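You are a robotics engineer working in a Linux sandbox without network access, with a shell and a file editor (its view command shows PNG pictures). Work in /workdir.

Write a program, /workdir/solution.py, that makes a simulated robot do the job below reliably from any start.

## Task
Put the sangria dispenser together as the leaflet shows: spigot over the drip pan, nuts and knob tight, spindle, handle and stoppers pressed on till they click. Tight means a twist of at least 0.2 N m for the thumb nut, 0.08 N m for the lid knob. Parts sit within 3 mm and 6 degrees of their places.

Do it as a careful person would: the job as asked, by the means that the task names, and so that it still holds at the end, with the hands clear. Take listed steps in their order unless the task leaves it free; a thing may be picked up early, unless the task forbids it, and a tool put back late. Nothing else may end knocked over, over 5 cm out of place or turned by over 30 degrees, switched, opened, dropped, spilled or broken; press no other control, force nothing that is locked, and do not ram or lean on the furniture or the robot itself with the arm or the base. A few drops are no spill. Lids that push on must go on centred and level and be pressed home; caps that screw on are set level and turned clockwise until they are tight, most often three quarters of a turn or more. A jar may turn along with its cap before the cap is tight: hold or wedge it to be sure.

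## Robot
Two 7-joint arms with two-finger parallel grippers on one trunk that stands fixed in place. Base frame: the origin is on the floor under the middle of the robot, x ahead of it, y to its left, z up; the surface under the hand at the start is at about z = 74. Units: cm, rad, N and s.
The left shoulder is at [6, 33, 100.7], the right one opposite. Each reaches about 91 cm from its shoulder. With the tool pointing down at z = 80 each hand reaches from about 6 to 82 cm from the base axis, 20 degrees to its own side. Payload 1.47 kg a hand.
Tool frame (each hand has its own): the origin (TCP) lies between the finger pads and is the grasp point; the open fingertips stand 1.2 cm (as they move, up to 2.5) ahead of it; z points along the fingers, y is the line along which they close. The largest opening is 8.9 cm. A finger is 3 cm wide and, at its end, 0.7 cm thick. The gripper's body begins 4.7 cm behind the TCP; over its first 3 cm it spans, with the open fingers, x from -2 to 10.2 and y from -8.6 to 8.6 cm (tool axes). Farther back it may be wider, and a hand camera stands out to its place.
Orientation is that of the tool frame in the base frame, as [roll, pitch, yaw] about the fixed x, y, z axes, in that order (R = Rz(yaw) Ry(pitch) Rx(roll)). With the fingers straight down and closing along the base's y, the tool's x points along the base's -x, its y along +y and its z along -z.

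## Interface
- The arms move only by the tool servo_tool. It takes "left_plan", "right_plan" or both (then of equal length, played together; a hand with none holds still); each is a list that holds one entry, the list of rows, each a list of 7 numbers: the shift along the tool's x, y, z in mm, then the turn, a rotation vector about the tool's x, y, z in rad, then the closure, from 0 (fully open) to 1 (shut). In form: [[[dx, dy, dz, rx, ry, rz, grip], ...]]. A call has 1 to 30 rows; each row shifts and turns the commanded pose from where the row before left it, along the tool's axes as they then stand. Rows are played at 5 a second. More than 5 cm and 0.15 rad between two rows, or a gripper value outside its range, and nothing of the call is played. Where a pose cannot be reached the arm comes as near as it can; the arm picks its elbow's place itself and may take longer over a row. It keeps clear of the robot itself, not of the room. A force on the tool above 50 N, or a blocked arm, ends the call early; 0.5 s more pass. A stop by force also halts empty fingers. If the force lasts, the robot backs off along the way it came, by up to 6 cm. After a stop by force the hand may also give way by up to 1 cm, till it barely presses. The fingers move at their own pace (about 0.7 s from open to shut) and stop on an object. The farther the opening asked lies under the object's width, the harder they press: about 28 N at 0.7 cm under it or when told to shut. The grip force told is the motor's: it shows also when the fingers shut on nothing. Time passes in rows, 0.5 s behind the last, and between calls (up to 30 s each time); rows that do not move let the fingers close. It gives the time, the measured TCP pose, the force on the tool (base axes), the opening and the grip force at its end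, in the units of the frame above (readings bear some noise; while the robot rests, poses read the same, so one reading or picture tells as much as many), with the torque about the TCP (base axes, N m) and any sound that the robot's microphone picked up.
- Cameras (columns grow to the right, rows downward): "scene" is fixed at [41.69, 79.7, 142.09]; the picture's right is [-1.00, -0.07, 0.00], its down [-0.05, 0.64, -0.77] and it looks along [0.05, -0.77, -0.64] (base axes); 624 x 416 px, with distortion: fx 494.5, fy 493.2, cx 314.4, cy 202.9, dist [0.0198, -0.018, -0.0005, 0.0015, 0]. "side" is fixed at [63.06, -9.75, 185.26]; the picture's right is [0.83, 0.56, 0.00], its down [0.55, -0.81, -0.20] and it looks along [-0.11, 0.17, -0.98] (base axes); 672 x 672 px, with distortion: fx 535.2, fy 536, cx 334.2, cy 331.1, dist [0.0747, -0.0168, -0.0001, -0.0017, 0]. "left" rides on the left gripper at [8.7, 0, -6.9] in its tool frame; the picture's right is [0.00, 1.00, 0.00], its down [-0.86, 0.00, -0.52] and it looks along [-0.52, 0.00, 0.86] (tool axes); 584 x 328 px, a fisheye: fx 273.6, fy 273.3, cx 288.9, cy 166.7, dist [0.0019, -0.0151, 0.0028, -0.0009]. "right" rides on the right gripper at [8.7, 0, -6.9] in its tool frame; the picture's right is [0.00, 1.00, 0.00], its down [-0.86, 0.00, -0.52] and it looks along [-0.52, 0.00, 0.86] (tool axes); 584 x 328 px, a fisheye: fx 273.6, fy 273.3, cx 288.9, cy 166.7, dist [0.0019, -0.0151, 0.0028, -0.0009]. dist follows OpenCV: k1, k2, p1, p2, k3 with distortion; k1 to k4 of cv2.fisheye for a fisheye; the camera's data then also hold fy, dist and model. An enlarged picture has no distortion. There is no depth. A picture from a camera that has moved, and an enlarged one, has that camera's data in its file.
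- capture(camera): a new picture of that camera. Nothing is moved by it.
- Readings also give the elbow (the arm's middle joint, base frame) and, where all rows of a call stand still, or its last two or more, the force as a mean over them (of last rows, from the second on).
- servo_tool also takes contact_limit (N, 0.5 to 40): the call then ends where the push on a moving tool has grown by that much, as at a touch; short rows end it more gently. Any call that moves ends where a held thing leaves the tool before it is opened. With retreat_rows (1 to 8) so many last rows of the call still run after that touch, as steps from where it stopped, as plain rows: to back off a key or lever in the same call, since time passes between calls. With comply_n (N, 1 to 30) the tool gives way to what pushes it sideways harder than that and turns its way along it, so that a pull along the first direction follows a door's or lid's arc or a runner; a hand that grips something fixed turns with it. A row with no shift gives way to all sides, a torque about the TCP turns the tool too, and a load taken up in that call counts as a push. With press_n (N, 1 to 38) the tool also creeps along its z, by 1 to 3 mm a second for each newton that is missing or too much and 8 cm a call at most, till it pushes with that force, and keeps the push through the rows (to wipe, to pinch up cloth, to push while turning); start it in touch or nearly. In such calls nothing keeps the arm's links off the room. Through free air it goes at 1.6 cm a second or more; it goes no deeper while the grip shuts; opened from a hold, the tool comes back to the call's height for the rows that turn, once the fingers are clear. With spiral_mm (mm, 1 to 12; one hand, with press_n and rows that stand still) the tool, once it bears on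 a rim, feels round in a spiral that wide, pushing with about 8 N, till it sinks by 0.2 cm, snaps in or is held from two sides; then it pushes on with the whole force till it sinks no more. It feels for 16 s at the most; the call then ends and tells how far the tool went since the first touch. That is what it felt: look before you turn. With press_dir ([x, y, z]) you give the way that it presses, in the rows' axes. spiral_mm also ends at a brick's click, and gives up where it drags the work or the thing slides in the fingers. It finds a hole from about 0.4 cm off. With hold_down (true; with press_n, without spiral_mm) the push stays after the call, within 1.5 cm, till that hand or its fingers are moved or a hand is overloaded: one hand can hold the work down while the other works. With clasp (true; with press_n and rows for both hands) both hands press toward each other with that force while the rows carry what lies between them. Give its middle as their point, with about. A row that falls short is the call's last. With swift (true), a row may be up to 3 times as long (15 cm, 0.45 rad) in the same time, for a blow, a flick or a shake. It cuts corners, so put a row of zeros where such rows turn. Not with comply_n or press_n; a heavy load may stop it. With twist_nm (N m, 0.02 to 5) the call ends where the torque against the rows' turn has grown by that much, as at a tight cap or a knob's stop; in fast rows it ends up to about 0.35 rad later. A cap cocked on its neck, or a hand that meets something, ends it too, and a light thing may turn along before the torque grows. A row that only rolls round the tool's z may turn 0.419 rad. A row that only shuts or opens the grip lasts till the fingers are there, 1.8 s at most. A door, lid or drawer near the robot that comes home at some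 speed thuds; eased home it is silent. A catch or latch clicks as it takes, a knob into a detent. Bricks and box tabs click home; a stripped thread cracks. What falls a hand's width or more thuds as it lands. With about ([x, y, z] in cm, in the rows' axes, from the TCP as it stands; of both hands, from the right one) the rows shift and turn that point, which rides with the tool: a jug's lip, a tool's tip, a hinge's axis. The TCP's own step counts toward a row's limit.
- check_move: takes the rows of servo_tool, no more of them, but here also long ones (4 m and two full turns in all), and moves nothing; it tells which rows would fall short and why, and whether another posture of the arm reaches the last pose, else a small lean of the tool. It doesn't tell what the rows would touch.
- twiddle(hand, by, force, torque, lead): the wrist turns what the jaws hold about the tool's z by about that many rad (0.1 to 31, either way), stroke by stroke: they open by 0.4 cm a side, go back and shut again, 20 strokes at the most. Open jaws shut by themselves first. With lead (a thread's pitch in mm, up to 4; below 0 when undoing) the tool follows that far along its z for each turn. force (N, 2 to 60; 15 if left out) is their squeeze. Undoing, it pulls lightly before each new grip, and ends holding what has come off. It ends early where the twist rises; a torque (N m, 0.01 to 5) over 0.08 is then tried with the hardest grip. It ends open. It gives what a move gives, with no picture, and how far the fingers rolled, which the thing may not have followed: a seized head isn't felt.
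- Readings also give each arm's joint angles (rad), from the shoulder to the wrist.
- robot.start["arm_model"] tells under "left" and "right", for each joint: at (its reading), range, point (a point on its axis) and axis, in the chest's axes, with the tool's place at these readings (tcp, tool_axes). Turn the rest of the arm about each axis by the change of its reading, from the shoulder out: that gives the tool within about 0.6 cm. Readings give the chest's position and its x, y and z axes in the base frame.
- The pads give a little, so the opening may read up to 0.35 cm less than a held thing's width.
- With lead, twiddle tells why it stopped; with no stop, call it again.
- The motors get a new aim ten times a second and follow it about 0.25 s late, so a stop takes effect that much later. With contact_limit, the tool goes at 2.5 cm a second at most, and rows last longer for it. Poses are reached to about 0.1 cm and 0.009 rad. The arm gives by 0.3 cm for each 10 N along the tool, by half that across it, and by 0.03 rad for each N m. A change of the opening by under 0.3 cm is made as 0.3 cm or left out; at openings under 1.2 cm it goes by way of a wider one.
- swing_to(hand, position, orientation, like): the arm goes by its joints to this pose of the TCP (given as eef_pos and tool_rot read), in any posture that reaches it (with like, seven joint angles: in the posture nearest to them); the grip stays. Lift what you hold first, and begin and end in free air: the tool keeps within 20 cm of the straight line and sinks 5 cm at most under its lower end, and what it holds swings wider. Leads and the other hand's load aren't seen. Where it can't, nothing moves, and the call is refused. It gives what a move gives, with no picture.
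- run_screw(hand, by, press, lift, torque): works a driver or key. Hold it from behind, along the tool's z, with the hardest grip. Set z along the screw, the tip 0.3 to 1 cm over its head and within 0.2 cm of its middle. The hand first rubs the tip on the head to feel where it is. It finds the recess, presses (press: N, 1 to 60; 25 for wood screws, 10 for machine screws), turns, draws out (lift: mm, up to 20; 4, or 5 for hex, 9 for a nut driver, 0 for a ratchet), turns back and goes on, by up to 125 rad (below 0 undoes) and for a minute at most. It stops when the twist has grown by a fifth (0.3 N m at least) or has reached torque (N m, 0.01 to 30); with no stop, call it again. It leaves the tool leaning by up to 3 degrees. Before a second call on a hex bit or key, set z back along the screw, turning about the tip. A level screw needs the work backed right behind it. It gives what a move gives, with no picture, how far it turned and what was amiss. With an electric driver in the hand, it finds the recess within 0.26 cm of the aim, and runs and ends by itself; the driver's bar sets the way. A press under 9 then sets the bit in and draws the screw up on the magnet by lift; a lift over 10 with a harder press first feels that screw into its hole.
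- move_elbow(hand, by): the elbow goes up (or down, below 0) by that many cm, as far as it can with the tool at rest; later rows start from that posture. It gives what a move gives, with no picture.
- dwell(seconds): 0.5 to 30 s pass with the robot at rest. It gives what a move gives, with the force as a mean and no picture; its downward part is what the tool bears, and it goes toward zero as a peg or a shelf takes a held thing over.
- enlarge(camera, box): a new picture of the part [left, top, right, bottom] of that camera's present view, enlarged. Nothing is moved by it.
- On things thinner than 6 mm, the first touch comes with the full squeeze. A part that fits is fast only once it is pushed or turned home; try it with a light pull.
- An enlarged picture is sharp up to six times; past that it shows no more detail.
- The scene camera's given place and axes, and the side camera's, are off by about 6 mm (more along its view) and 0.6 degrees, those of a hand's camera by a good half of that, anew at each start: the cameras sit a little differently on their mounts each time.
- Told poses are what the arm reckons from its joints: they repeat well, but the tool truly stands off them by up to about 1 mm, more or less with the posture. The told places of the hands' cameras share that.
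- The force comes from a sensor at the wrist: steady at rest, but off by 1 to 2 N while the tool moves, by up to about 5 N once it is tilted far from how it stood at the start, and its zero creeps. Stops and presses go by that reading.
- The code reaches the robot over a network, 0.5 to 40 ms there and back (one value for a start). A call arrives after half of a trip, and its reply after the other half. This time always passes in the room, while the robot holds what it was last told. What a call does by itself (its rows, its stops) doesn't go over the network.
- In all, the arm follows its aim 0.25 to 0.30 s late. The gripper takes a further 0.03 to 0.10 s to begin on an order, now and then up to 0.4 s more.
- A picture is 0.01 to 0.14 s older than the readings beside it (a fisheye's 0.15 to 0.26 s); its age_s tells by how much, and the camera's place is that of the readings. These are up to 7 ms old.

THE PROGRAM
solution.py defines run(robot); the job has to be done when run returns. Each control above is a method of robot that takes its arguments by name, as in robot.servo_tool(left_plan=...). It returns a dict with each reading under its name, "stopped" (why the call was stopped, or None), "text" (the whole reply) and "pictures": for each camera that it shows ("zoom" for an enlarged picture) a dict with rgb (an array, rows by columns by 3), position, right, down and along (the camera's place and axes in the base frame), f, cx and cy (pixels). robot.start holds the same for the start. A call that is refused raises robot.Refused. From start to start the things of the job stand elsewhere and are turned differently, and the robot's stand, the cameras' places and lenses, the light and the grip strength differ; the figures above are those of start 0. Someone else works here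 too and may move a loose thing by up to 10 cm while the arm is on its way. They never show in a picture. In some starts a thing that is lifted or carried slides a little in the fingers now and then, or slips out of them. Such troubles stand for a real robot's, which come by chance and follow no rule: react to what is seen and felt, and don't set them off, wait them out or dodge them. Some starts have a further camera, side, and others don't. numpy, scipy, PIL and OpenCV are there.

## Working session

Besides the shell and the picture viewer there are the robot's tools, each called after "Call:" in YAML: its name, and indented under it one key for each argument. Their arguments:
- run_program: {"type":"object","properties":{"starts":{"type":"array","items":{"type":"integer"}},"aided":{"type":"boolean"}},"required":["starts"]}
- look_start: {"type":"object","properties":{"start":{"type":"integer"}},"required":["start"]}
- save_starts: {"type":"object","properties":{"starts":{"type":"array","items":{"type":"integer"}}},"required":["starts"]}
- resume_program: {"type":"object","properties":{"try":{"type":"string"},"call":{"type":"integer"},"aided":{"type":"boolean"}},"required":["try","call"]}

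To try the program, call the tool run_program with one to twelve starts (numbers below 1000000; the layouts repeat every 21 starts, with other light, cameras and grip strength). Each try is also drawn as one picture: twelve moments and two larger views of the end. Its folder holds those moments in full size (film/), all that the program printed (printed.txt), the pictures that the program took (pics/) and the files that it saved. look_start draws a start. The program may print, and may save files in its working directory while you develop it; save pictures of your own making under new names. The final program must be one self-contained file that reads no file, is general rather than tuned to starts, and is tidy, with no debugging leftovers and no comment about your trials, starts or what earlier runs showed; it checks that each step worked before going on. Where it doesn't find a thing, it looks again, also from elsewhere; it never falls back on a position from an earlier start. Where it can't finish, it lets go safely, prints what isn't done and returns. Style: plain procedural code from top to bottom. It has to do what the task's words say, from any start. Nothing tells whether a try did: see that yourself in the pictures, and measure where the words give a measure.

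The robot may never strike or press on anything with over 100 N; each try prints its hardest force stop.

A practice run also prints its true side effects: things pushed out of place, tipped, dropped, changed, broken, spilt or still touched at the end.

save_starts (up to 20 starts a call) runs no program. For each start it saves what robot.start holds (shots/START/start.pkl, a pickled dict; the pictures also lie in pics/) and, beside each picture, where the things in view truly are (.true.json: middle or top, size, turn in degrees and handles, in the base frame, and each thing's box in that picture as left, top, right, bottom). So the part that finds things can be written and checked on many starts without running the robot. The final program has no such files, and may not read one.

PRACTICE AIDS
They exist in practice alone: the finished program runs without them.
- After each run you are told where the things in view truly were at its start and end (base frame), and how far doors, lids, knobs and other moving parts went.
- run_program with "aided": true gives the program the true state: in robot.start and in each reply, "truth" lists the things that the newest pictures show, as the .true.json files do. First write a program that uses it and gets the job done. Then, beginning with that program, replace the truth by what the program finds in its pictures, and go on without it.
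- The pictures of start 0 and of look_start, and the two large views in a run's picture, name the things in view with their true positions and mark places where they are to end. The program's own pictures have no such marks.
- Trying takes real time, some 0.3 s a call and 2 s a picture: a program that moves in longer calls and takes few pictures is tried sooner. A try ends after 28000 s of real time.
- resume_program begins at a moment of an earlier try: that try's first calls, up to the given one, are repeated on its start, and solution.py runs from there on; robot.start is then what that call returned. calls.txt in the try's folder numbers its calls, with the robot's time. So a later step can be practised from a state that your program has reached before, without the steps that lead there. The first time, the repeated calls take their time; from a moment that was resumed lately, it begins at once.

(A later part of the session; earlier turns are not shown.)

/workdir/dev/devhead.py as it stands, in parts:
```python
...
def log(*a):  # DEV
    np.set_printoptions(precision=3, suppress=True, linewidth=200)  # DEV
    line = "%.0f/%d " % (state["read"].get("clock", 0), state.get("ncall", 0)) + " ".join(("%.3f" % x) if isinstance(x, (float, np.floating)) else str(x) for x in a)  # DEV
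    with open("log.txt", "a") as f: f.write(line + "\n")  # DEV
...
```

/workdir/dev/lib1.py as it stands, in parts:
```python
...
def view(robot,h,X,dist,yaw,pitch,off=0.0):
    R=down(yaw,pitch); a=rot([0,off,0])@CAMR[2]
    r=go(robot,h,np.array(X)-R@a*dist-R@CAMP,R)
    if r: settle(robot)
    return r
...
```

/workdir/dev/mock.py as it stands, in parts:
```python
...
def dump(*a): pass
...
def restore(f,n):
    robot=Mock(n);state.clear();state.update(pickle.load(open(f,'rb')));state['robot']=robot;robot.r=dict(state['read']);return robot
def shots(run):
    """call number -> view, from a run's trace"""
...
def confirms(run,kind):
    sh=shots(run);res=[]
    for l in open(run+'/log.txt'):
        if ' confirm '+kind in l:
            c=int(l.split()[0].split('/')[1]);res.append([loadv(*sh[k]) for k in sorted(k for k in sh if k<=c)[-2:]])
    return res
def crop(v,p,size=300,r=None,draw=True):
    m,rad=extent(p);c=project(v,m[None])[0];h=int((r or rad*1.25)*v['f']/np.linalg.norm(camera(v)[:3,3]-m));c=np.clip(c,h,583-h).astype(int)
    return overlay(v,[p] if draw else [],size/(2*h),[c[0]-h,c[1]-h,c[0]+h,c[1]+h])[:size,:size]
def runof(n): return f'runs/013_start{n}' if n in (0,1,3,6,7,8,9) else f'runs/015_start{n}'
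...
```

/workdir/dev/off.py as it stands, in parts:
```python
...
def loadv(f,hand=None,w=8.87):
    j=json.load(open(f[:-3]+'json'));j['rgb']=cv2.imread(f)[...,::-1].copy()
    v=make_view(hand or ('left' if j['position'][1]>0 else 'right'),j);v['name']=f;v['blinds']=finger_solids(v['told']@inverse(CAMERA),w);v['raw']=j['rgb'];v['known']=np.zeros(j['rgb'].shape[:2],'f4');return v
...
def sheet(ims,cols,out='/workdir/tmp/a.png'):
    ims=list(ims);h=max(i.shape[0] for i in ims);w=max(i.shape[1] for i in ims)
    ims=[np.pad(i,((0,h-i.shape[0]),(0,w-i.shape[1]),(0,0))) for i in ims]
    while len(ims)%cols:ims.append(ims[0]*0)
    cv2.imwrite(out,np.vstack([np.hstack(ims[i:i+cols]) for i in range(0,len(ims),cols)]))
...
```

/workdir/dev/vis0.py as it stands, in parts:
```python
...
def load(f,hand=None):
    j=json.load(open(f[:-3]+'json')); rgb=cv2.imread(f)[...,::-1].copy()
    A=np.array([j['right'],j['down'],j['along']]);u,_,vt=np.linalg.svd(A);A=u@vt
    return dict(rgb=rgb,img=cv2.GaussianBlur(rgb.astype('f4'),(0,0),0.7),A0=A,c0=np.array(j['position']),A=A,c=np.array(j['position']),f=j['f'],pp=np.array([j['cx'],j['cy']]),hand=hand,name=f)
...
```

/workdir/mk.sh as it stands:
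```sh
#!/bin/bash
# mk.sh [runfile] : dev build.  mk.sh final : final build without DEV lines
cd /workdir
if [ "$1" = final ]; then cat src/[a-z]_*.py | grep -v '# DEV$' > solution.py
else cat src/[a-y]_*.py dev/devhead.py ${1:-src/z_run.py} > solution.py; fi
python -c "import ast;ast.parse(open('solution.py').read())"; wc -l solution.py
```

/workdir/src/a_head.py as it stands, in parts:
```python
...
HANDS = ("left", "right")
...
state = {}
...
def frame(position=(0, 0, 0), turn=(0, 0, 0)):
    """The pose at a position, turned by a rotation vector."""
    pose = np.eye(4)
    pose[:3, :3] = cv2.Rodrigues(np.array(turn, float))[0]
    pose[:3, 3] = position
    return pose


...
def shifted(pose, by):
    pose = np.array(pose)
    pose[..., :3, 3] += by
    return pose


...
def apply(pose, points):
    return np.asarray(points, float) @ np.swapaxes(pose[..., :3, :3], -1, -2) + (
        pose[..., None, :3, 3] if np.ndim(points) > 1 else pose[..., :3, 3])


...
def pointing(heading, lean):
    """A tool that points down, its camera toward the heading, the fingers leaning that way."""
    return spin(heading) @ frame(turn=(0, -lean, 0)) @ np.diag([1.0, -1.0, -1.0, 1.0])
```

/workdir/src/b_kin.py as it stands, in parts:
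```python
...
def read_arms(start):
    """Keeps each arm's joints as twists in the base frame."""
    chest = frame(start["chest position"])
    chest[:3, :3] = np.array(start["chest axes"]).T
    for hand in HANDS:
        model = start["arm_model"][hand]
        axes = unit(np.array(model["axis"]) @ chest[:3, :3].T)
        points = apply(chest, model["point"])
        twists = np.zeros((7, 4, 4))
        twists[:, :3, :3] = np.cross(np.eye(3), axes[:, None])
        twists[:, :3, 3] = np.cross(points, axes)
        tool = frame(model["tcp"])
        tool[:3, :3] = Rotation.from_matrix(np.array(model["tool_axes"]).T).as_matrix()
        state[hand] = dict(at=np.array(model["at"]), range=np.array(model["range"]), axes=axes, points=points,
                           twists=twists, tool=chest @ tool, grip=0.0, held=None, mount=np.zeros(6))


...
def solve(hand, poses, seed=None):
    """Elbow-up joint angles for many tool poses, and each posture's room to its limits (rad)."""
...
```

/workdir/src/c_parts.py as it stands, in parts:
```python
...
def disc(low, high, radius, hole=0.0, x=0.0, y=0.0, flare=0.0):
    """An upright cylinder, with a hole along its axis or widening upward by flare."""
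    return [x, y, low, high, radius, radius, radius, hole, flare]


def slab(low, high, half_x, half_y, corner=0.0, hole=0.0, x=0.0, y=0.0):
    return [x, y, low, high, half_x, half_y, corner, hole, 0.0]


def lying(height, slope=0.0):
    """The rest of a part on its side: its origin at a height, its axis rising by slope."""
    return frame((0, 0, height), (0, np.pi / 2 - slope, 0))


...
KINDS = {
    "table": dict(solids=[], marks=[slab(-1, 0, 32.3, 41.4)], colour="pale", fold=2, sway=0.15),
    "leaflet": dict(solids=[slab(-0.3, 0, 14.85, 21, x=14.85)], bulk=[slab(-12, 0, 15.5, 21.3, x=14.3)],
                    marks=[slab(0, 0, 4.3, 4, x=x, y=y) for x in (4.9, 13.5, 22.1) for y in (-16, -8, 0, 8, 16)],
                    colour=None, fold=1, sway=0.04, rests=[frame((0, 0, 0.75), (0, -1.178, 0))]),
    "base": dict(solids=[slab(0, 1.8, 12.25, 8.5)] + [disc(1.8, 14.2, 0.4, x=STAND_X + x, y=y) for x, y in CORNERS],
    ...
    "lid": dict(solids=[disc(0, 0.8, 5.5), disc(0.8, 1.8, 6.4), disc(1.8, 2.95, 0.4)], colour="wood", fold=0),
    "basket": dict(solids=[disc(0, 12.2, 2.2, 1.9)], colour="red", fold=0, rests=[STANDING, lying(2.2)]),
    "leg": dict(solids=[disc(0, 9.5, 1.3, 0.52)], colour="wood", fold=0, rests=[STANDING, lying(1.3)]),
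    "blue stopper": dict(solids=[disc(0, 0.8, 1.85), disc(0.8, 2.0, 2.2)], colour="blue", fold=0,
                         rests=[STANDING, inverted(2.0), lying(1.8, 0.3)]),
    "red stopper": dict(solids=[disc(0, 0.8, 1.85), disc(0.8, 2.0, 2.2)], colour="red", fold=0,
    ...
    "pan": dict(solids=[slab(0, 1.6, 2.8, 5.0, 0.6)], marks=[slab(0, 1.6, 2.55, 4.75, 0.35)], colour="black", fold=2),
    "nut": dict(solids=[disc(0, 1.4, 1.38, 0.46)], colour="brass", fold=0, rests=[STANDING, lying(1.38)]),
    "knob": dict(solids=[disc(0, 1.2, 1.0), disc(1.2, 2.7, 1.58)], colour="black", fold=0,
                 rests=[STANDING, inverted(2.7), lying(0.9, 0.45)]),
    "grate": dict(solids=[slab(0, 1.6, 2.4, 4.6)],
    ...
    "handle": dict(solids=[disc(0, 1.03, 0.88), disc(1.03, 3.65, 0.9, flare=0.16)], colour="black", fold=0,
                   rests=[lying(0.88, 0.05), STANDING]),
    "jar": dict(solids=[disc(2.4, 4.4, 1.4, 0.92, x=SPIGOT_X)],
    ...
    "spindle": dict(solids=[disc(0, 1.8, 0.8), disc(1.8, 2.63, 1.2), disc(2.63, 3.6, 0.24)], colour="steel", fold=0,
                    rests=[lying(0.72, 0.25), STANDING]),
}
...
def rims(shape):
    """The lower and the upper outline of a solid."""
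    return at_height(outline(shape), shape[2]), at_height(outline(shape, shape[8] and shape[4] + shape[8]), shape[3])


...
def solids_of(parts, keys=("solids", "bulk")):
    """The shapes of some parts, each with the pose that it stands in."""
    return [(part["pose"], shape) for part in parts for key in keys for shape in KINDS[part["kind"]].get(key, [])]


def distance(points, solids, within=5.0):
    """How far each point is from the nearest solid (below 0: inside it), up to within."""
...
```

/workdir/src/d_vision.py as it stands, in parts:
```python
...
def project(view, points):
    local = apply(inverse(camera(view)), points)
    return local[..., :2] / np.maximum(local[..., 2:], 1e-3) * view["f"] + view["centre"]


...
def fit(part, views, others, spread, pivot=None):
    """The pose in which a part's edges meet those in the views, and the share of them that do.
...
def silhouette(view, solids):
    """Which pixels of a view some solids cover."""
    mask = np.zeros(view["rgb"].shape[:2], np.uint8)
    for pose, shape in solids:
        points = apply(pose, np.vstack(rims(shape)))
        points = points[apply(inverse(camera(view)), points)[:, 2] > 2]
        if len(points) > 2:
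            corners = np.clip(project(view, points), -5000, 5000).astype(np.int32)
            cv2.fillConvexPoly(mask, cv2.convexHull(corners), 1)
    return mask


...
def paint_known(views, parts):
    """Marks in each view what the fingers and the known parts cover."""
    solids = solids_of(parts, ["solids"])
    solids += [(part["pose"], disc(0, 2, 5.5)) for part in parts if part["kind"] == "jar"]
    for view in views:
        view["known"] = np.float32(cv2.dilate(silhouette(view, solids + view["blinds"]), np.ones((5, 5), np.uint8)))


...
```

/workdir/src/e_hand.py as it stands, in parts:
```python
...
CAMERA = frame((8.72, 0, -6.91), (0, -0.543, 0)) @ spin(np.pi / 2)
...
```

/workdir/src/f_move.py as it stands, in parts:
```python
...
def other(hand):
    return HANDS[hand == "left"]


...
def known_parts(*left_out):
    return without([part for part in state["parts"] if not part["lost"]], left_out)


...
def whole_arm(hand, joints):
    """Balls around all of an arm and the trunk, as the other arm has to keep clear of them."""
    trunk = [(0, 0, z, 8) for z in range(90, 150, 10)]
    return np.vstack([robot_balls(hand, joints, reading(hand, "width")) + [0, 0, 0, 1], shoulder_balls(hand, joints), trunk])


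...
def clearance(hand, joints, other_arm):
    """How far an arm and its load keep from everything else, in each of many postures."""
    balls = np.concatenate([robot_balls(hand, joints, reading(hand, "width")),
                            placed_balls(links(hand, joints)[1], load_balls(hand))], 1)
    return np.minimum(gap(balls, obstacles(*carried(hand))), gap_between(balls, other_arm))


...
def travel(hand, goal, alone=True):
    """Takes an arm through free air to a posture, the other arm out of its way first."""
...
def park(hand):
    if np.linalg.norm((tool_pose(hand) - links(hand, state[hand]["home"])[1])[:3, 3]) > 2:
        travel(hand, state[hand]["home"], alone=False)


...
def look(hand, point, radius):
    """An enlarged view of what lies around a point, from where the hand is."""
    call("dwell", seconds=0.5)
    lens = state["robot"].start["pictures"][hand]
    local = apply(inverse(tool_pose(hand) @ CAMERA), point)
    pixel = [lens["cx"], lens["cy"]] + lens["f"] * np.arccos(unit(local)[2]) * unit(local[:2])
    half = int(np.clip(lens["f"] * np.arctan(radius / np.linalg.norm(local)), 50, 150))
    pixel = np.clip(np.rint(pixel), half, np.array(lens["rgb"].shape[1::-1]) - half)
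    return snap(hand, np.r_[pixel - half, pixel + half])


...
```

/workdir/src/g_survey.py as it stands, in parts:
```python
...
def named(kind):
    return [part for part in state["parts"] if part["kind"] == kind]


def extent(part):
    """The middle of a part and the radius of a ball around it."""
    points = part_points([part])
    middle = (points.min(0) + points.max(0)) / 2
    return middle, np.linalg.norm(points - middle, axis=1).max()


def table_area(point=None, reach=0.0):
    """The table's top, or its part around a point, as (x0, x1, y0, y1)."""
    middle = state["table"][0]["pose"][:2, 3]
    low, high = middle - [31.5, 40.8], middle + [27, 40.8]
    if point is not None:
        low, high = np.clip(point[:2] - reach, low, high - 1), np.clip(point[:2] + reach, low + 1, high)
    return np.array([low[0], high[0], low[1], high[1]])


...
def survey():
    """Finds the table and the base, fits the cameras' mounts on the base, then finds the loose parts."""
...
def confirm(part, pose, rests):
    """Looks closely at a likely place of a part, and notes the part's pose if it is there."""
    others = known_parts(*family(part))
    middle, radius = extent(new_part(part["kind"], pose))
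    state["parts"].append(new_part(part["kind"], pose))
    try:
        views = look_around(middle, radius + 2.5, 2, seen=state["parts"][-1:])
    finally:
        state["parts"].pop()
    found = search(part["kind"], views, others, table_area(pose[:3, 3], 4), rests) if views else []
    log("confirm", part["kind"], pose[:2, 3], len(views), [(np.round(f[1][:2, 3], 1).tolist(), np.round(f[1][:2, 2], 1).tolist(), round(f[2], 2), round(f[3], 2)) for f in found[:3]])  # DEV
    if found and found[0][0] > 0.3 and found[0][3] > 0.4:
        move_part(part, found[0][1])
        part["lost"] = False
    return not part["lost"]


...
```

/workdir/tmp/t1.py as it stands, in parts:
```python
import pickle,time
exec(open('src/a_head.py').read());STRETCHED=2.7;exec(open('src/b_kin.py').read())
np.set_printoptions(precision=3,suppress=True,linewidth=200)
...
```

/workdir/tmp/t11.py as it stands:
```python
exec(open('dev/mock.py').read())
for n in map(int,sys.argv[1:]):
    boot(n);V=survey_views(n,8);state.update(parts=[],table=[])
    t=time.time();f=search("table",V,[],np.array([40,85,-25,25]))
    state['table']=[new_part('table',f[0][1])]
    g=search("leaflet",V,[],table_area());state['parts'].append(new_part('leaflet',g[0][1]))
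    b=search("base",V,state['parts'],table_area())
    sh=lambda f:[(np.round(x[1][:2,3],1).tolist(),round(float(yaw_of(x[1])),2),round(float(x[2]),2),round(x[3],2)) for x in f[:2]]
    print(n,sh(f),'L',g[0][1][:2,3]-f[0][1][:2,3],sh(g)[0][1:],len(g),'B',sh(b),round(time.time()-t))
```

View /workdir/tmp/a.png

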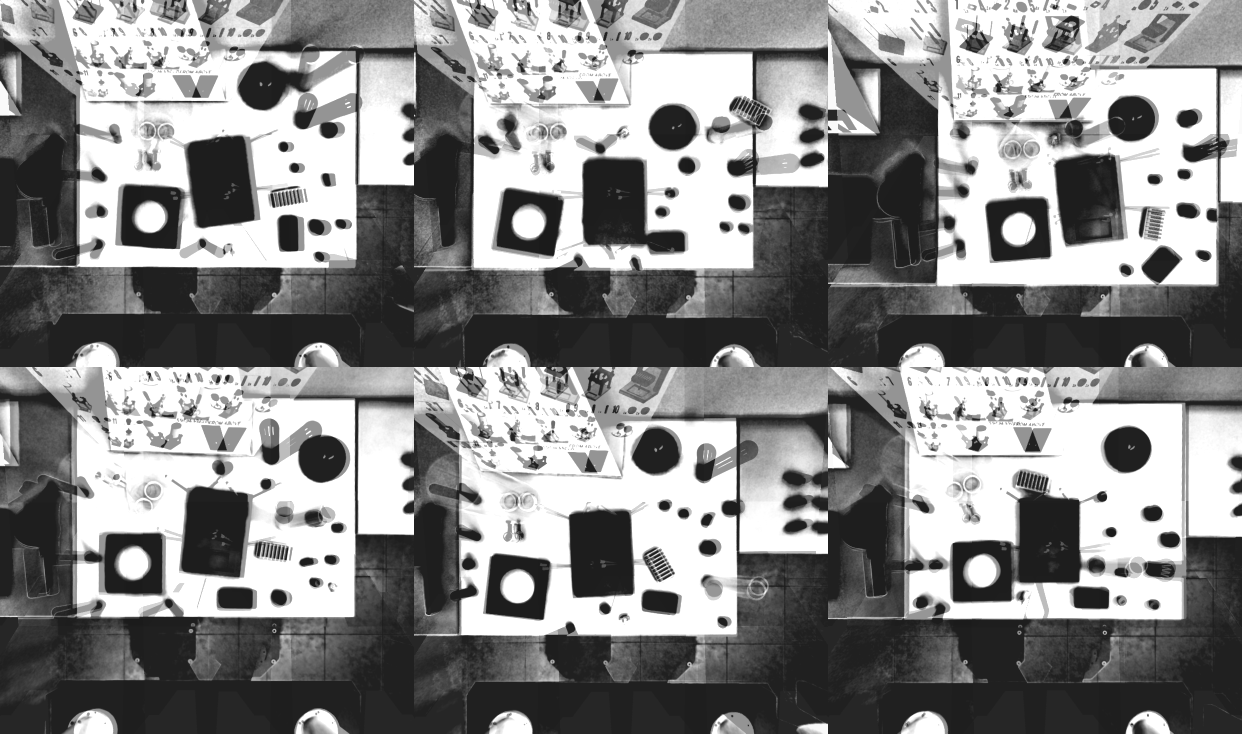

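```bash
cd /workdir && (python tmp/t11.py 0 1 2 3 4 5 6 7 8 9 > tmp/o1.txt 2>&1 &) ; python tmp/t11.py 10 11 12 13 14 15 16 17 18 > tmp/o2.txt 2>&1; sleep 20; cat tmp/o1.txt tmp/o2.txt | cut -c1-150
cat > tmp/t13.py <<'E'
exec(open('dev/mock.py').read())
ims=[]
for n,kind in ((3,'knob'),(18,'knob')):
    run=runof(n);restore(run+'/survey.pkl',n)
    for V in confirms(run,kind)[:1]:
        p=named(kind)[0];print(p['pose'][:3,3])
        if n==18:p['pose']=frame((76.8,31.1,74))
        ims+=[crop(v,p,400,draw=False) for v in V]
ims=[(255*(i/255.)**0.6).astype('u1') for i in ims]
sheet(ims,4)
E
python tmp/t13.py
```

```text
0 [([61.9, 1.8], 0.0, 0.43, 0.63), ([61.9, 1.2], 0.0, 0.35, 0.5)] L [16.672 16.112] (-0.0, 0.33, 0.65) 4 B [([52.8, 0.9], -3.14, 0.48, 0.72)] 16
1 [([66.6, 6.6], -0.0, 0.34, 0.54), ([67.0, 6.6], 0.0, 0.35, 0.52)] L [16.293 14.036] (-0.02, 0.24, 0.66) 6 B [([58.8, 5.6], -3.08, 0.48, 0.61)] 16
2 [([71.8, -3.9], 0.0, 0.36, 0.52), ([71.8, -3.9], 0.0, 0.34, 0.52)] L [16.362 17.075] (-0.0, 0.27, 0.61) 6 B [([62.7, -4.1], 3.11, 0.37, 0.47), ([62.
3 [([61.8, 7.2], 0.0, 0.47, 0.58), ([61.8, 7.1], 0.0, 0.41, 0.57)] L [15.997 18.161] (-0.01, 0.38, 0.66) 6 B [([48.3, 5.6], 0.03, 0.44, 0.61)] 17
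4 [([61.9, -2.9], -0.0, 0.45, 0.64), ([61.9, -2.9], -0.0, 0.44, 0.64)] L [16.473 15.879] (-0.0, 0.33, 0.66) 6 B [([52.9, -5.0], -3.12, 0.56, 0.68), ([
5 [([61.9, -11.9], -0.0, 0.38, 0.52), ([62.0, -12.5], 0.0, 0.34, 0.47)] L [16.545 14.922] (-0.0, 0.34, 0.62) 5 B [([51.9, -12.8], -3.06, 0.41, 0.57)] 
6 [([67.1, 2.4], -0.0, 0.37, 0.54), ([67.1, 2.4], -0.0, 0.33, 0.54)] L [13.889 16.202] (0.02, 0.23, 0.61) 6 B [([56.1, 2.7], -3.13, 0.36, 0.58)] 17
7 [([66.8, 1.8], 0.0, 0.43, 0.57), ([66.8, 0.2], 0.0, 0.32, 0.5)] L [15.615 17.019] (0.01, 0.17, 0.48) 6 B [([57.7, 0.6], -3.14, 0.42, 0.62), ([57.6, 
8 [([61.9, -2.8], 0.01, 0.38, 0.56), ([62.0, -3.5], 0.01, 0.31, 0.49)] L [16.509 15.892] (0.0, 0.34, 0.6) 6 B [([54.7, -3.0], 3.13, 0.44, 0.63)] 18
9 [([62.2, 7.1], -0.0, 0.36, 0.56), ([62.2, 7.1], -0.0, 0.31, 0.55)] L [15.766 15.509] (-0.0, 0.29, 0.51) 6 B [([53.1, 4.3], -3.12, 0.45, 0.56), ([53.
10 [([52.0, -3.0], -0.0, 0.45, 0.66), ([48.8, -2.9], -0.0, 0.36, 0.61)] L [16.236 15.981] (0.0, 0.37, 0.65) 6 B [([35.1, -6.1], -2.96, 0.46, 0.7)] 18
11 [([61.6, -12.8], -0.0, 0.47, 0.56), ([61.6, -12.8], -0.0, 0.4, 0.56)] L [16.499 15.63 ] (0.0, 0.47, 0.71) 6 B [([51.9, -12.8], -3.06, 0.46, 0.68)] 
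12 [([62.0, 6.9], -0.0, 0.36, 0.49), ([62.0, 6.2], -0.0, 0.33, 0.53)] L [16.538 17.841] (-0.03, 0.26, 0.66) 6 B [([52.7, 6.1], 3.13, 0.48, 0.63)] 17
13 [([72.4, -3.1], 0.0, 0.33, 0.51), ([72.4, -3.1], 0.0, 0.29, 0.51)] L [15.773 10.567] (-0.01, 0.2, 0.59) 6 B [([64.8, -3.0], 3.04, 0.5, 0.65)] 18
14 [([66.7, -8.1], 0.0, 0.49, 0.7), ([66.7, -8.1], 0.0, 0.41, 0.7)] L [15.41  16.487] (0.03, 0.29, 0.71) 5 B [([55.6, -7.6], 3.11, 0.57, 0.68)] 17
15 [([62.1, -12.4], -0.0, 0.33, 0.46), ([62.1, -13.6], -0.0, 0.3, 0.44)] L [16.076 15.442] (0.01, 0.3, 0.59) 5 B [([55.0, -16.8], -3.04, 0.51, 0.63)] 
16 [([67.1, -3.3], -0.0, 0.38, 0.56), ([67.1, -3.3], -0.0, 0.36, 0.56)] L [17.305 17.865] (-0.0, 0.29, 0.59) 6 B [([60.1, -5.0], -3.01, 0.48, 0.63)] 1
17 [([66.9, 1.8], -0.0, 0.26, 0.44), ([66.2, 1.8], 0.0, 0.22, 0.44)] L [16.009 16.348] (0.01, 0.28, 0.64) 4 B [([54.2, 1.6], 0.01, 0.47, 0.64)] 17
18 [([66.6, -3.0], -0.0, 0.48, 0.64), ([66.6, -3.0], -0.0, 0.32, 0.64)] L [15.468 14.438] (-0.02, 0.25, 0.63) 6 B [([59.7, -3.8], 3.09, 0.51, 0.64)] 1
[59.006 38.478 74.   ]
[76.748 31.159 74.   ]
```

View /workdir/tmp/a.png

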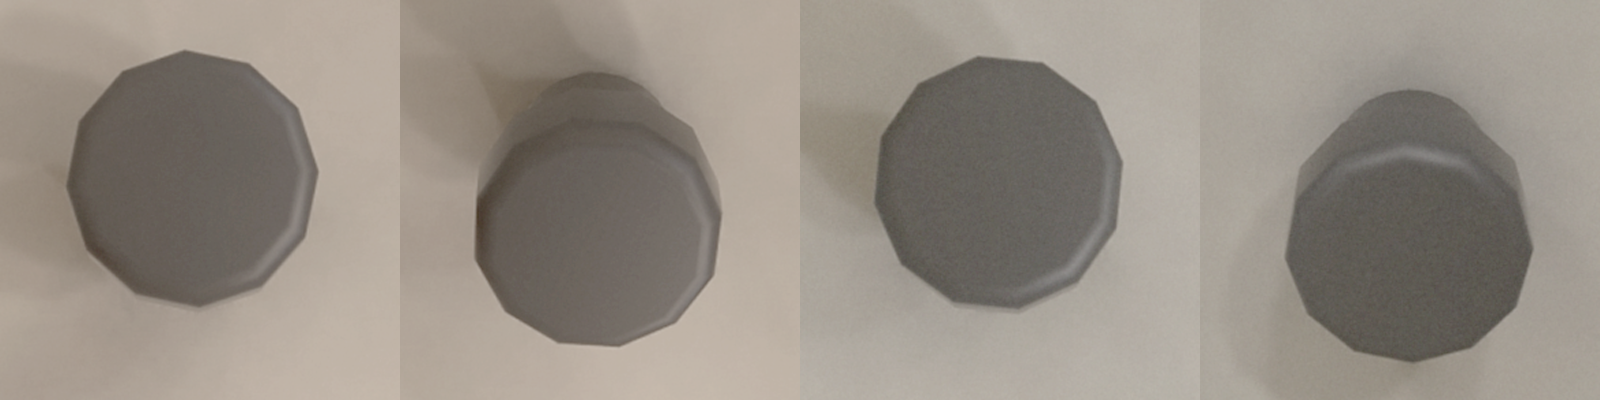

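```bash
cd /workdir && python - <<'E'
s=open('src/c_parts.py').read()
s=s.replace('''def lying(height, slope=0.0):
    """The rest of a part on its side: its origin at a height, its axis rising by slope."""
    return frame((0, 0, height), (0, np.pi / 2 - slope, 0))''','''def lying(length, height, slope=0.0):
    """The rest of a part on its side: its origin at a height, its axis rising by slope."""
    return frame((-length / 2, 0, height), (0, np.pi / 2 - slope, 0))''')
s=s.replace('lying(2.2)','lying(12.2, 2.2)').replace('lying(1.3)','lying(9.5, 1.3)').replace('lying(1.8, 0.3)','lying(2, 1.8, 0.3)').replace('lying(1.38)','lying(1.4, 1.38)').replace('lying(0.9, 0.45)','lying(2.7, 0.9, 0.45)').replace('lying(0.88, 0.05)','lying(3.65, 0.88, 0.05)').replace('lying(0.72, 0.25)','lying(3.6, 0.72, 0.25)')
open('src/c_parts.py','w').write(s)
s=open('src/d_vision.py').read()
s=s.replace('''    """Marks in each view what the fingers and the known parts cover."""''','''    """Marks in each view what the fingers and the known parts cover, and the table's edge."""''')
s=s.replace('''        view["known"] = np.float32(cv2.dilate(silhouette(view, solids + view["blinds"]), np.ones((5, 5), np.uint8)))''','''        edge = cv2.morphologyEx(silhouette(view, solids_of(state["table"], ["marks"])), cv2.MORPH_GRADIENT, np.ones((7, 7)))
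        view["known"] = np.float32(cv2.dilate(silhouette(view, solids + view["blinds"]) | edge, np.ones((5, 5))))''')
s=s.replace('''    """Which pixels of a view some solids cover."""
    mask = np.zeros(view["rgb"].shape[:2], np.uint8)
    for pose, shape in solids:
        points = apply(pose, np.vstack(rims(shape)))
''','''    """Which pixels of a view some solids cover."""
    mask = np.zeros(view["rgb"].shape[:2], np.uint8)
    for pose, shape in solids:
        points = apply(pose, np.vstack(rims(shape)))
        points = np.linspace(points, np.roll(points, 1, 0), 8).reshape(-1, 3)
''')
s=s.replace('np.clip(project(view, points), -5000, 5000)','np.clip(project(view, points), -30000, 30000)')
open('src/d_vision.py','w').write(s)
s=open('src/c_parts.py').read()
s=s.replace('marks=[slab(-1, 0, 32.3, 41.4)]','marks=[slab(-0.2, 0, 32.3, 41.4)]')
open('src/c_parts.py','w').write(s)
s=open('src/g_survey.py').read()
s=s.replace('middle - [31.5, 40.8], middle + [27, 40.8]','middle - [32.3, 41.4], middle + [27, 41.4]')
s=s.replace('table_area(pose[:3, 3], 4), rests)','table_area(middle, 4), rests)')
open('src/g_survey.py','w').write(s)
E
tail -3 runs/013_start3/calls.txt; cat > dev/e5.py <<'E'


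def run(robot):
    state.update(_pickle.load(open('/workdir/runs/013_start3/survey.pkl','rb')))
    state.update(robot=robot);state['read'].update(robot.start)
    robot.start.setdefault("pictures",{}).update(_pickle.load(open('/workdir/shots/3/start.pkl','rb'))["pictures"])
    for kind in ("knob","red stopper","blue stopper","nut"):
        part=named(kind)[0];point=extent(part)[0]
        for leans in ((-0.75,-0.6),(-0.2,)):
            opts=[]
            for hand in HANDS:
                tools=np.array([pointing(i*np.pi/8,l) for i in range(16) for l in leans])
                sight=(tools@CAMERA@frame(turn=(0.25,0,0)))[:,:3,2]
                for far in (20,26,32):
                    T=shifted(tools,point-far*sight-(tools@CAMERA)[:,:3,3])
                    q,room=solve(hand,T)
                    ok=(room>0.1)&(clearance(hand,q,whole_arm(other(hand),state[other(hand)]["home"]))>2)
                    rays=point-sight[:,None]*np.linspace(3,far,30)[:,None]
                    ok&=distance(rays,solids_of(known_parts(part)),2.0).min(1)>1.2
                    opts+=[(-sight[i,2]+far/100,hand,q[i]) for i in np.flatnonzero(ok)]
            if not opts: log(kind,'none');continue
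            c,hand,q=min(opts,key=lambda o:o[0]);travel(hand,q);look(hand,point,3);log(kind,hand,c)
    # one hand looks at the other
    park('left');park('right')
    dump('end')
E
./mk.sh dev/e5.py
```

```text
70 149.7 s swing_to
71 150.7 s dwell
72 150.7 s enlarge
1294 solution.py
```

```bash
cd /workdir && python - <<'E'
s=open('src/b_kin.py').read()
s=s.replace('''"""Keeps each arm's joints as twists in the base frame."""''','''"""Keeps each arm's joints as twists in the base frame, and its camera's lens."""''')
s=s.replace('''twists=twists, tool=chest @ tool, grip=0.0, held=None, mount=np.zeros(6))''','''twists=twists, tool=chest @ tool, grip=0.0, held=None, mount=np.zeros(6),
                           lens=start["pictures"][hand])''')
open('src/b_kin.py','w').write(s)
s=open('src/f_move.py').read()
s=s.replace('lens = state["robot"].start["pictures"][hand]','lens = state[hand]["lens"]')
open('src/f_move.py','w').write(s)
s=open('dev/devhead.py').read()
s+='''def reload(robot, f, n):  # DEV
    state.update(_pickle.load(open(f, "rb")))  # DEV
    state.update(robot=robot); state["read"].update(robot.start)  # DEV
    for h in HANDS: state[h].setdefault("lens", _pickle.load(open(f"/workdir/shots/{n % 21}/start.pkl", "rb"))["pictures"][h])  # DEV
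'''
open('dev/devhead.py','w').write(s)
s=open('dev/e5.py').read()
a=s.index('    state.update(_p');b=s.index('    for kind in')
s=s[:a]+"    reload(robot,'/workdir/runs/013_start3/survey.pkl',3)\n"+s[b:]
open('dev/e5.py','w').write(s)
E
./mk.sh dev/e5.py
```

```text
1297 solution.py
```

Call:
resume_program:
  try: "013_start3"
  call: 72

```text
start 3: the program ran to its end; ended at 195 s after 34 calls; force stops 0; side effects: none; picture: runs/016_start3/film.png
truly, at the start (base frame, cm): dispenser base middle [48.4, 5.6, 81.1], turned 92.0 degrees; wooden leg middle [31.6, 25.2, 78.7], turned 50.0 degrees; wooden leg middle [72.7, 42.8, 78.7], turned 79.0 degrees; wooden leg middle [42.7, 41.4, 78.7], turned 138.0 degrees; wooden leg middle [60.3, 44.2, 78.7], turned -85.0 degrees; wooden shelf middle [43.5, 26.8, 74.7], turned -90.0 degrees; drip pan middle [34.9, -19.2, 74.8], turned -108.0 degrees; drip grate middle [45.4, -18.7, 74.8], turned 117.0 degrees; dispenser jar middle [63.2, 26.5, 82.0], turned 92.0 degrees; ice tube middle [72.3, -18.4, 80.1], turned -78.0 degrees; fruit basket middle [65.9, -24.9, 80.1], turned -177.0 degrees; wooden lid middle [73.2, -6.2, 75.5], turned -75.0 degrees; thumb nut middle [32.5, 5.8, 74.7], turned 109.0 degrees; thumb nut middle [36.5, -28.6, 74.7], turned 136.0 degrees; thumb nut middle [54.2, -21.0, 74.7], turned -117.0 degrees; thumb nut middle [43.0, -8.5, 74.7], turned -38.0 degrees
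truly, at the end (base frame, cm): dispenser base middle [48.4, 5.6, 81.1], turned 92.0 degrees; wooden leg middle [31.6, 25.2, 78.7], turned 50.0 degrees; wooden leg middle [72.7, 42.8, 78.7], turned 79.0 degrees; wooden leg middle [42.7, 41.4, 78.7], turned 138.0 degrees; wooden leg middle [60.3, 44.2, 78.7], turned -85.0 degrees; wooden shelf middle [43.5, 26.8, 74.7], turned -90.0 degrees; drip pan middle [34.9, -19.2, 74.8], turned -108.0 degrees; drip grate middle [45.4, -18.7, 74.8], turned 117.0 degrees; dispenser jar middle [63.2, 26.5, 82.0], turned 92.0 degrees; ice tube middle [72.3, -18.4, 80.1], turned -78.0 degrees; fruit basket middle [65.9, -24.9, 80.1], turned -177.0 degrees; wooden lid middle [73.2, -6.2, 75.5], turned -75.0 degrees; thumb nut middle [32.5, 5.8, 74.7], turned 109.0 degrees; thumb nut middle [36.5, -28.6, 74.7], turned 136.0 degrees; thumb nut middle [54.2, -21.0, 74.7], turned -117.0 degrees; thumb nut middle [43.0, -8.5, 74.7], turned -38.0 degrees
```

```bash
cd /workdir && cat runs/016_start3/log.txt; cat > tmp/t13.py <<'E'
exec(open('dev/mock.py').read())
run='runs/016_start3';restore(run+'/end.pkl',3);sh=shots(run);V=[loadv(*sh[k]) for k in sorted(sh)]
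ims=[]
for v,kind in zip(V,[k for k in ("knob","red stopper","blue stopper","nut") for _ in (0,1)]):
    p=named(kind)[0]
    ims+=[crop(v,p,380,r=2.8)]
sheet(ims,4)
E
python tmp/t13.py
```

```text
159/77 knob left 0.764
164/81 knob left 1.081
169/85 red stopper left 0.704
172/88 red stopper left 1.081
174/91 blue stopper left 0.704
181/96 blue stopper right 1.081
189/101 nut left 0.704
191/104 nut left 1.081
```

View /workdir/tmp/a.png

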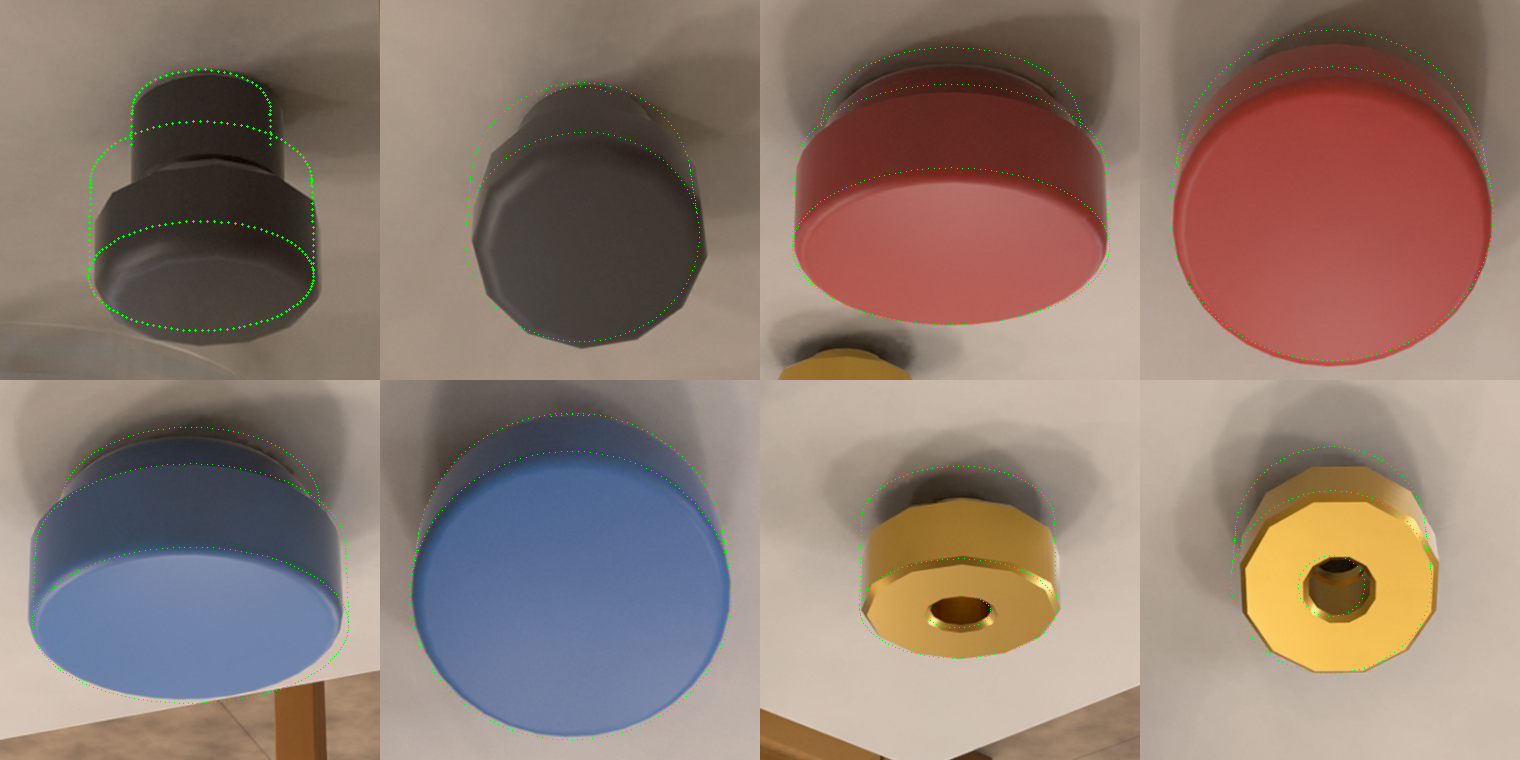

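```bash
cd /workdir && cat > tmp/t13.py <<'E'
exec(open('dev/mock.py').read())
run='runs/016_start3';restore(run+'/end.pkl',3);sh=shots(run);V=[loadv(*sh[k]) for k in sorted(sh)]
ims=[]
M={'knob':(lambda a:[disc(0,a[0],a[1]),disc(a[0],a[2],a[3])],[1.8,1.05,3.0,1.58]),
 'red stopper':(lambda a:[disc(a[4],a[0],a[1]),disc(a[0],a[2],a[3])],[0.85,1.8,2.0,2.2,0.05]),
 'blue stopper':(lambda a:[disc(a[4],a[0],a[1]),disc(a[0],a[2],a[3])],[0.85,1.8,2.0,2.2,0.05]),
 'nut':(lambda a:[disc(0,a[0],a[1]),disc(a[0],a[2],a[3],a[4])],[0.4,0.9,1.4,1.38,0.46])}
for i,kind in enumerate(M):
    p=named(kind)[0];W=V[2*i:2*i+2];mk,a=M[kind];a=np.array(a,float)
    def ev(a,keep=False):
        KINDS[kind]['solids']=mk(a)
        T,q=fit(p,W,[],[.15,.15,.03,0,0,0])
        if keep:p['pose']=T;print(T[2,3]-74,q)
        return q
    ev(a,True);best=ev(a)
    for d in (0.1,0.05,0.025):
        for i in range(len(a)):
            for s in (1,-1):
                while True:
                    b=a.copy();b[i]+=s*d;q=ev(b)
                    if q>best+0.003:a,best=b,q
                    else:break
    print(kind,a,best);ev(a,True)
    ims+=[crop(v,p,380,r=2.8) for v in W]
sheet(ims,4)
E
python tmp/t13.py
```

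```text
-0.038314183885830744 0.38920923043254974
knob [2.    1.075 2.925 1.58 ] 0.4813905324204228
-0.12107077387814513 0.4813905324204228
-0.03472324309365149 0.4236429152677445
red stopper [0.925 1.9   2.    2.2   0.05 ] 0.6025175826466218
-0.1296270155136341 0.6025175826466218
0.00498600657446957 0.37597089658103544
blue stopper [0.75 1.75 1.75 2.2  0.  ] 0.571374968484972
0.045260169511820436 0.571374968484972
-0.07001903152456634 0.5036882124733689
nut [0.525 0.9   1.4   1.38  0.41 ] 0.6126349197585427
-0.09696234356002265 0.6126349197585427
```

View /workdir/tmp/a.png

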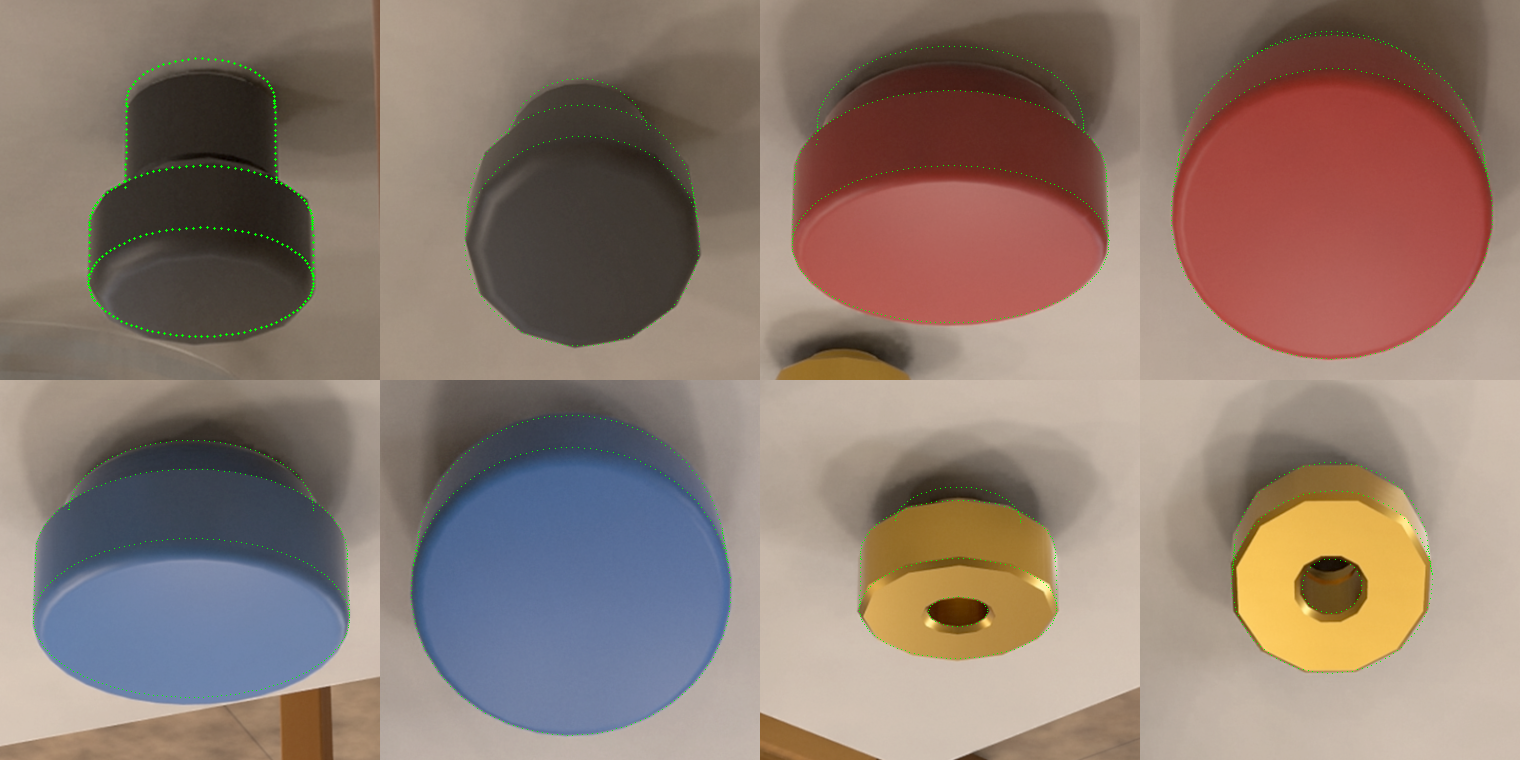

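```bash
cd /workdir && cat dev/e1.py | head -70; grep -h -i -B1 -A1 "heard" runs/01[01]_start0/printed.txt | cut -c1-400 | head -30; grep -h -i "twid\|spiral\|went since" runs/00[89]_start0/printed.txt | cut -c1-500 | head; tail -5 runs/016_start3/trace.txt | cut -c1-400
```

```text
def press(robot,h,tag,depth,limit=30,st=0.2):
    for i in range(int(depth/st)):
        r=push(robot,h,[0,0,-st],step=st);rep(h,tag,r)
        if S[h+'_wrist_force'][2]>limit or extra(r):break
def take(robot,h,X,R,w,deep,z=100):
    P=np.array(X,float)-deep*UP-R[:,2]*tipz(w)
    grip(robot,h,w+1.6,1);transit(robot,h,P+4*UP,R,z);fine(robot,h,P+4*UP,R);r=go(robot,h,P,R,step=1,contact_limit=5);r=grip(robot,h,0);rep(h,'took',r)
    return R.T@(np.array(X)-P)
def run(robot):
    t0=time.time()
    resume(robot)
    SP=np.array([46.13,0.85,90.3]);C=np.array([56.58,0.8,101.9])
    h='left';R=down(1.57,-0.45);P=C+[2.5,5.4,1.2]-R[:,2]*2.43;grip(robot,h,0,1)
    go(robot,h,P+[0,0,3],R);fine(robot,h,P,R);r=push(robot,h,[0,0,-2],step=.2,contact_limit=3);rep(h,'rim',r)
    r=keep(robot.servo_tool(left_plan=[[[0,0,0,0,0,0,1]]*8],press_n=14,press_dir=list(R.T@-UP),hold_down=True));rep(h,'hold',r);scene(robot,C-5*UP,12)
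    h='right';r=push(robot,h,[0,0,-2.5],step=.2,contact_limit=2);rep(h,'touch',r)
    press(robot,h,'press',2.4);rep('left','holder');scene(robot,SP,5)
    r=push(robot,h,[0,0,3]);rep(h,'off',r);scene(robot,SP,5)
    push(robot,'left',[0,0,4]);go(robot,'left',[35,40,110],down(1.57,-0.2))
    go(robot,h,[38,-15,105],down(-0.5))
    for name,X,side in(('tube',[68.72,-27.18,86.2],1),('basket',[57.66,-39.04,86.2],-1)):
        pt=-0.35 if side>0 else -0.1
        o=take(robot,h,X,down(-2.2,pt),4.4,1.3)
        R=down(-1.57,pt);P=C+[0,2.75*side,13]-R@o
        push(robot,h,[0,0,6],step=2);go(robot,h,[48,-20,P[2]],R);go(robot,h,P,R);fine(robot,h,P,R)
        r=push(robot,h,[0,0,-12],step=2);rep(h,'lower',r);fine(robot,h,P-12*UP,R);scene(robot,C-7*UP,10)
        r=push(robot,h,[0,0,-4.5],contact_limit=4);rep(h,'seat',r);print('top z',(pose(h)[0]+R@o)[2])
        grip(robot,h,5.1);push(robot,h,[0,0,7],step=1)
    for name,X,side in(('blue',[36.40,-29.64,76],1),('red',[68.64,-35.24,76],-1)):
        pt=-0.35 if side>0 else -0.1
        go(robot,h,[45,-20,108],R)
        o=take(robot,h,X,down(-2.2,pt),4.4,0.8)
        R=down(-1.57,pt);P=C+[0,2.75*side,3]-R@o
        push(robot,h,[0,0,6],step=2);go(robot,h,[48,-20,P[2]+1],R);go(robot,h,P,R);fine(robot,h,P,R);scene(robot,C+2*UP,5);zoom(robot,h,C+[0,2.75*side,2],5)
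        r=push(robot,h,[0,0,-5],contact_limit=3);rep(h,'seat',r);print('top z',(pose(h)[0]+R@o)[2])
        press(robot,h,'press',1.6)
        grip(robot,h,5.1);push(robot,h,[0,0,6],step=1);scene(robot,C-UP,6)
    go(robot,h,[45,-20,108],R)
    o=take(robot,h,[76.87,-13.37,77],down(-2.7,-0.3),0.8,0.6)
    r=push(robot,h,[0,0,5],step=1);settle(robot);rep(h,'lid up',r);R=down(-2.7,-0.3);P=np.array([45,-28,77])-R@o
    go(robot,h,P+7*UP,R);view(robot,'left',np.array([45,-28,83.]),50,-1.3,0.7,0.1) and zoom(robot,'left',[45,-28,83.],8)
    r=push(robot,h,[0,0,-8],contact_limit=4);rep(h,'lid down',r);print('top z',(pose(h)[0]+R@o)[2]);grip(robot,h,3);push(robot,h,[0,0,8],step=2);zoom(robot,h,[45,-28,76],8)
    print('real',time.time()-t0)
press p [45.79, 0.95, 94.73] F [-1.7, -1.2, 13.2] T [-0.08, 0.04, 0.01] w 0.0 t 544.7 |  []
press p [45.71, 0.9, 94.69] F [-4.1, -3.7, 15.2] T [-0.1, 0.08, 0.0] w 0.0 t 545.7 |  ['heard: snap']
holder p [59.07, 7.31, 104.11] F [-0.5, 1.3, 13.3] T [-0.17, 0.04, -0.03] w 0.0 t 545.7 |  
spiral p [63.14, 7.46, 89.13] r [-3.14, 0.002, 1.942] F [-3.1, -0.1, 0.6] T [-0.02, 0.07, -0.01] w 2.61 gf 28.2 t 84.0 | None []
spiral p [49.92, -5.89, 89.06] r [3.136, -0.002, 1.939] F [-0.4, 0.2, -0.1] T [-0.08, -0.02, -0.01] w 2.49 gf 28.3 t 128.7 | None ['the left tool went since the first touch: [-0.09, -0.01, -7.98]']
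spiral p [49.92, 7.41, 89.23] r [-3.129, 0.012, 1.943] F [-0.2, 0.7, -0.2] T [-0.03, -0.04, 0.0] w 2.49 gf 28.1 t 174.4 | None ['the left tool went since the first touch: [-0.34, 0.08, -7.97]']
twiddle p [49.89, -5.78, 90.64] r [3.14, 0.009, -0.864] F [0.3, 0.4, 0.4] T [-0.08, 0.03, 0.01] w 4.21 gf 0.1 t 292.2 | None ['fingers rolled: 14.992', 'strokes: 6']
twiddle p [49.92, -5.81, 90.44] r [-3.138, 0.002, -0.164] F [0.3, 0.5, 0.3] T [-0.09, 0.02, 0.0] w 4.21 gf 0.1 t 353.5 | None ['fingers rolled: 14.992', 'strokes: 6']
twiddle p [49.88, -5.82, 90.32] r [-3.129, -0.002, 1.341] F [0.3, 0.7, 0.2] T [-0.11, 0.04, 0.01] w 4.21 gf 0.0 t 410.9 | the twist at the wrist rose to the torque asked for ['fingers rolled: 11.798', 'strokes: 7', 'stopped: the twist at the wrist rose to the torque asked for']
102 190.2 swing l 0  e[35.82, -28.39, 87.31] t[3.14, 0.197, 0.0] w[0.0, 0.5, 0.5] t[-0.07, -0.01, 0.0] w8.88 | 
103 191.3 dwell 
104 191.3 enlar l 0 {'box': [240, 50, 340, 150]} e[35.88, -28.38, 87.28] t[3.14, 0.197, 0.002] w[0.0, 0.5, 0.5] t[-0.06, -0.01, 0.01] w8.88 | 
105 193.0 swing l 0  e[56.21, 18.87, 110.4] t[3.023, 0.035, -0.007] w[0.5, 0.0, 0.6] t[0.02, 0.07, -0.02] w8.88 | 
106 194.8 swing l 0  e[30.06, 48.13, 114.0] t[-3.14, -0.103, -0.001] w[0.0, 0.4, 0.5] t[-0.05, 0.02, 0.0] w8.88 | 
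```

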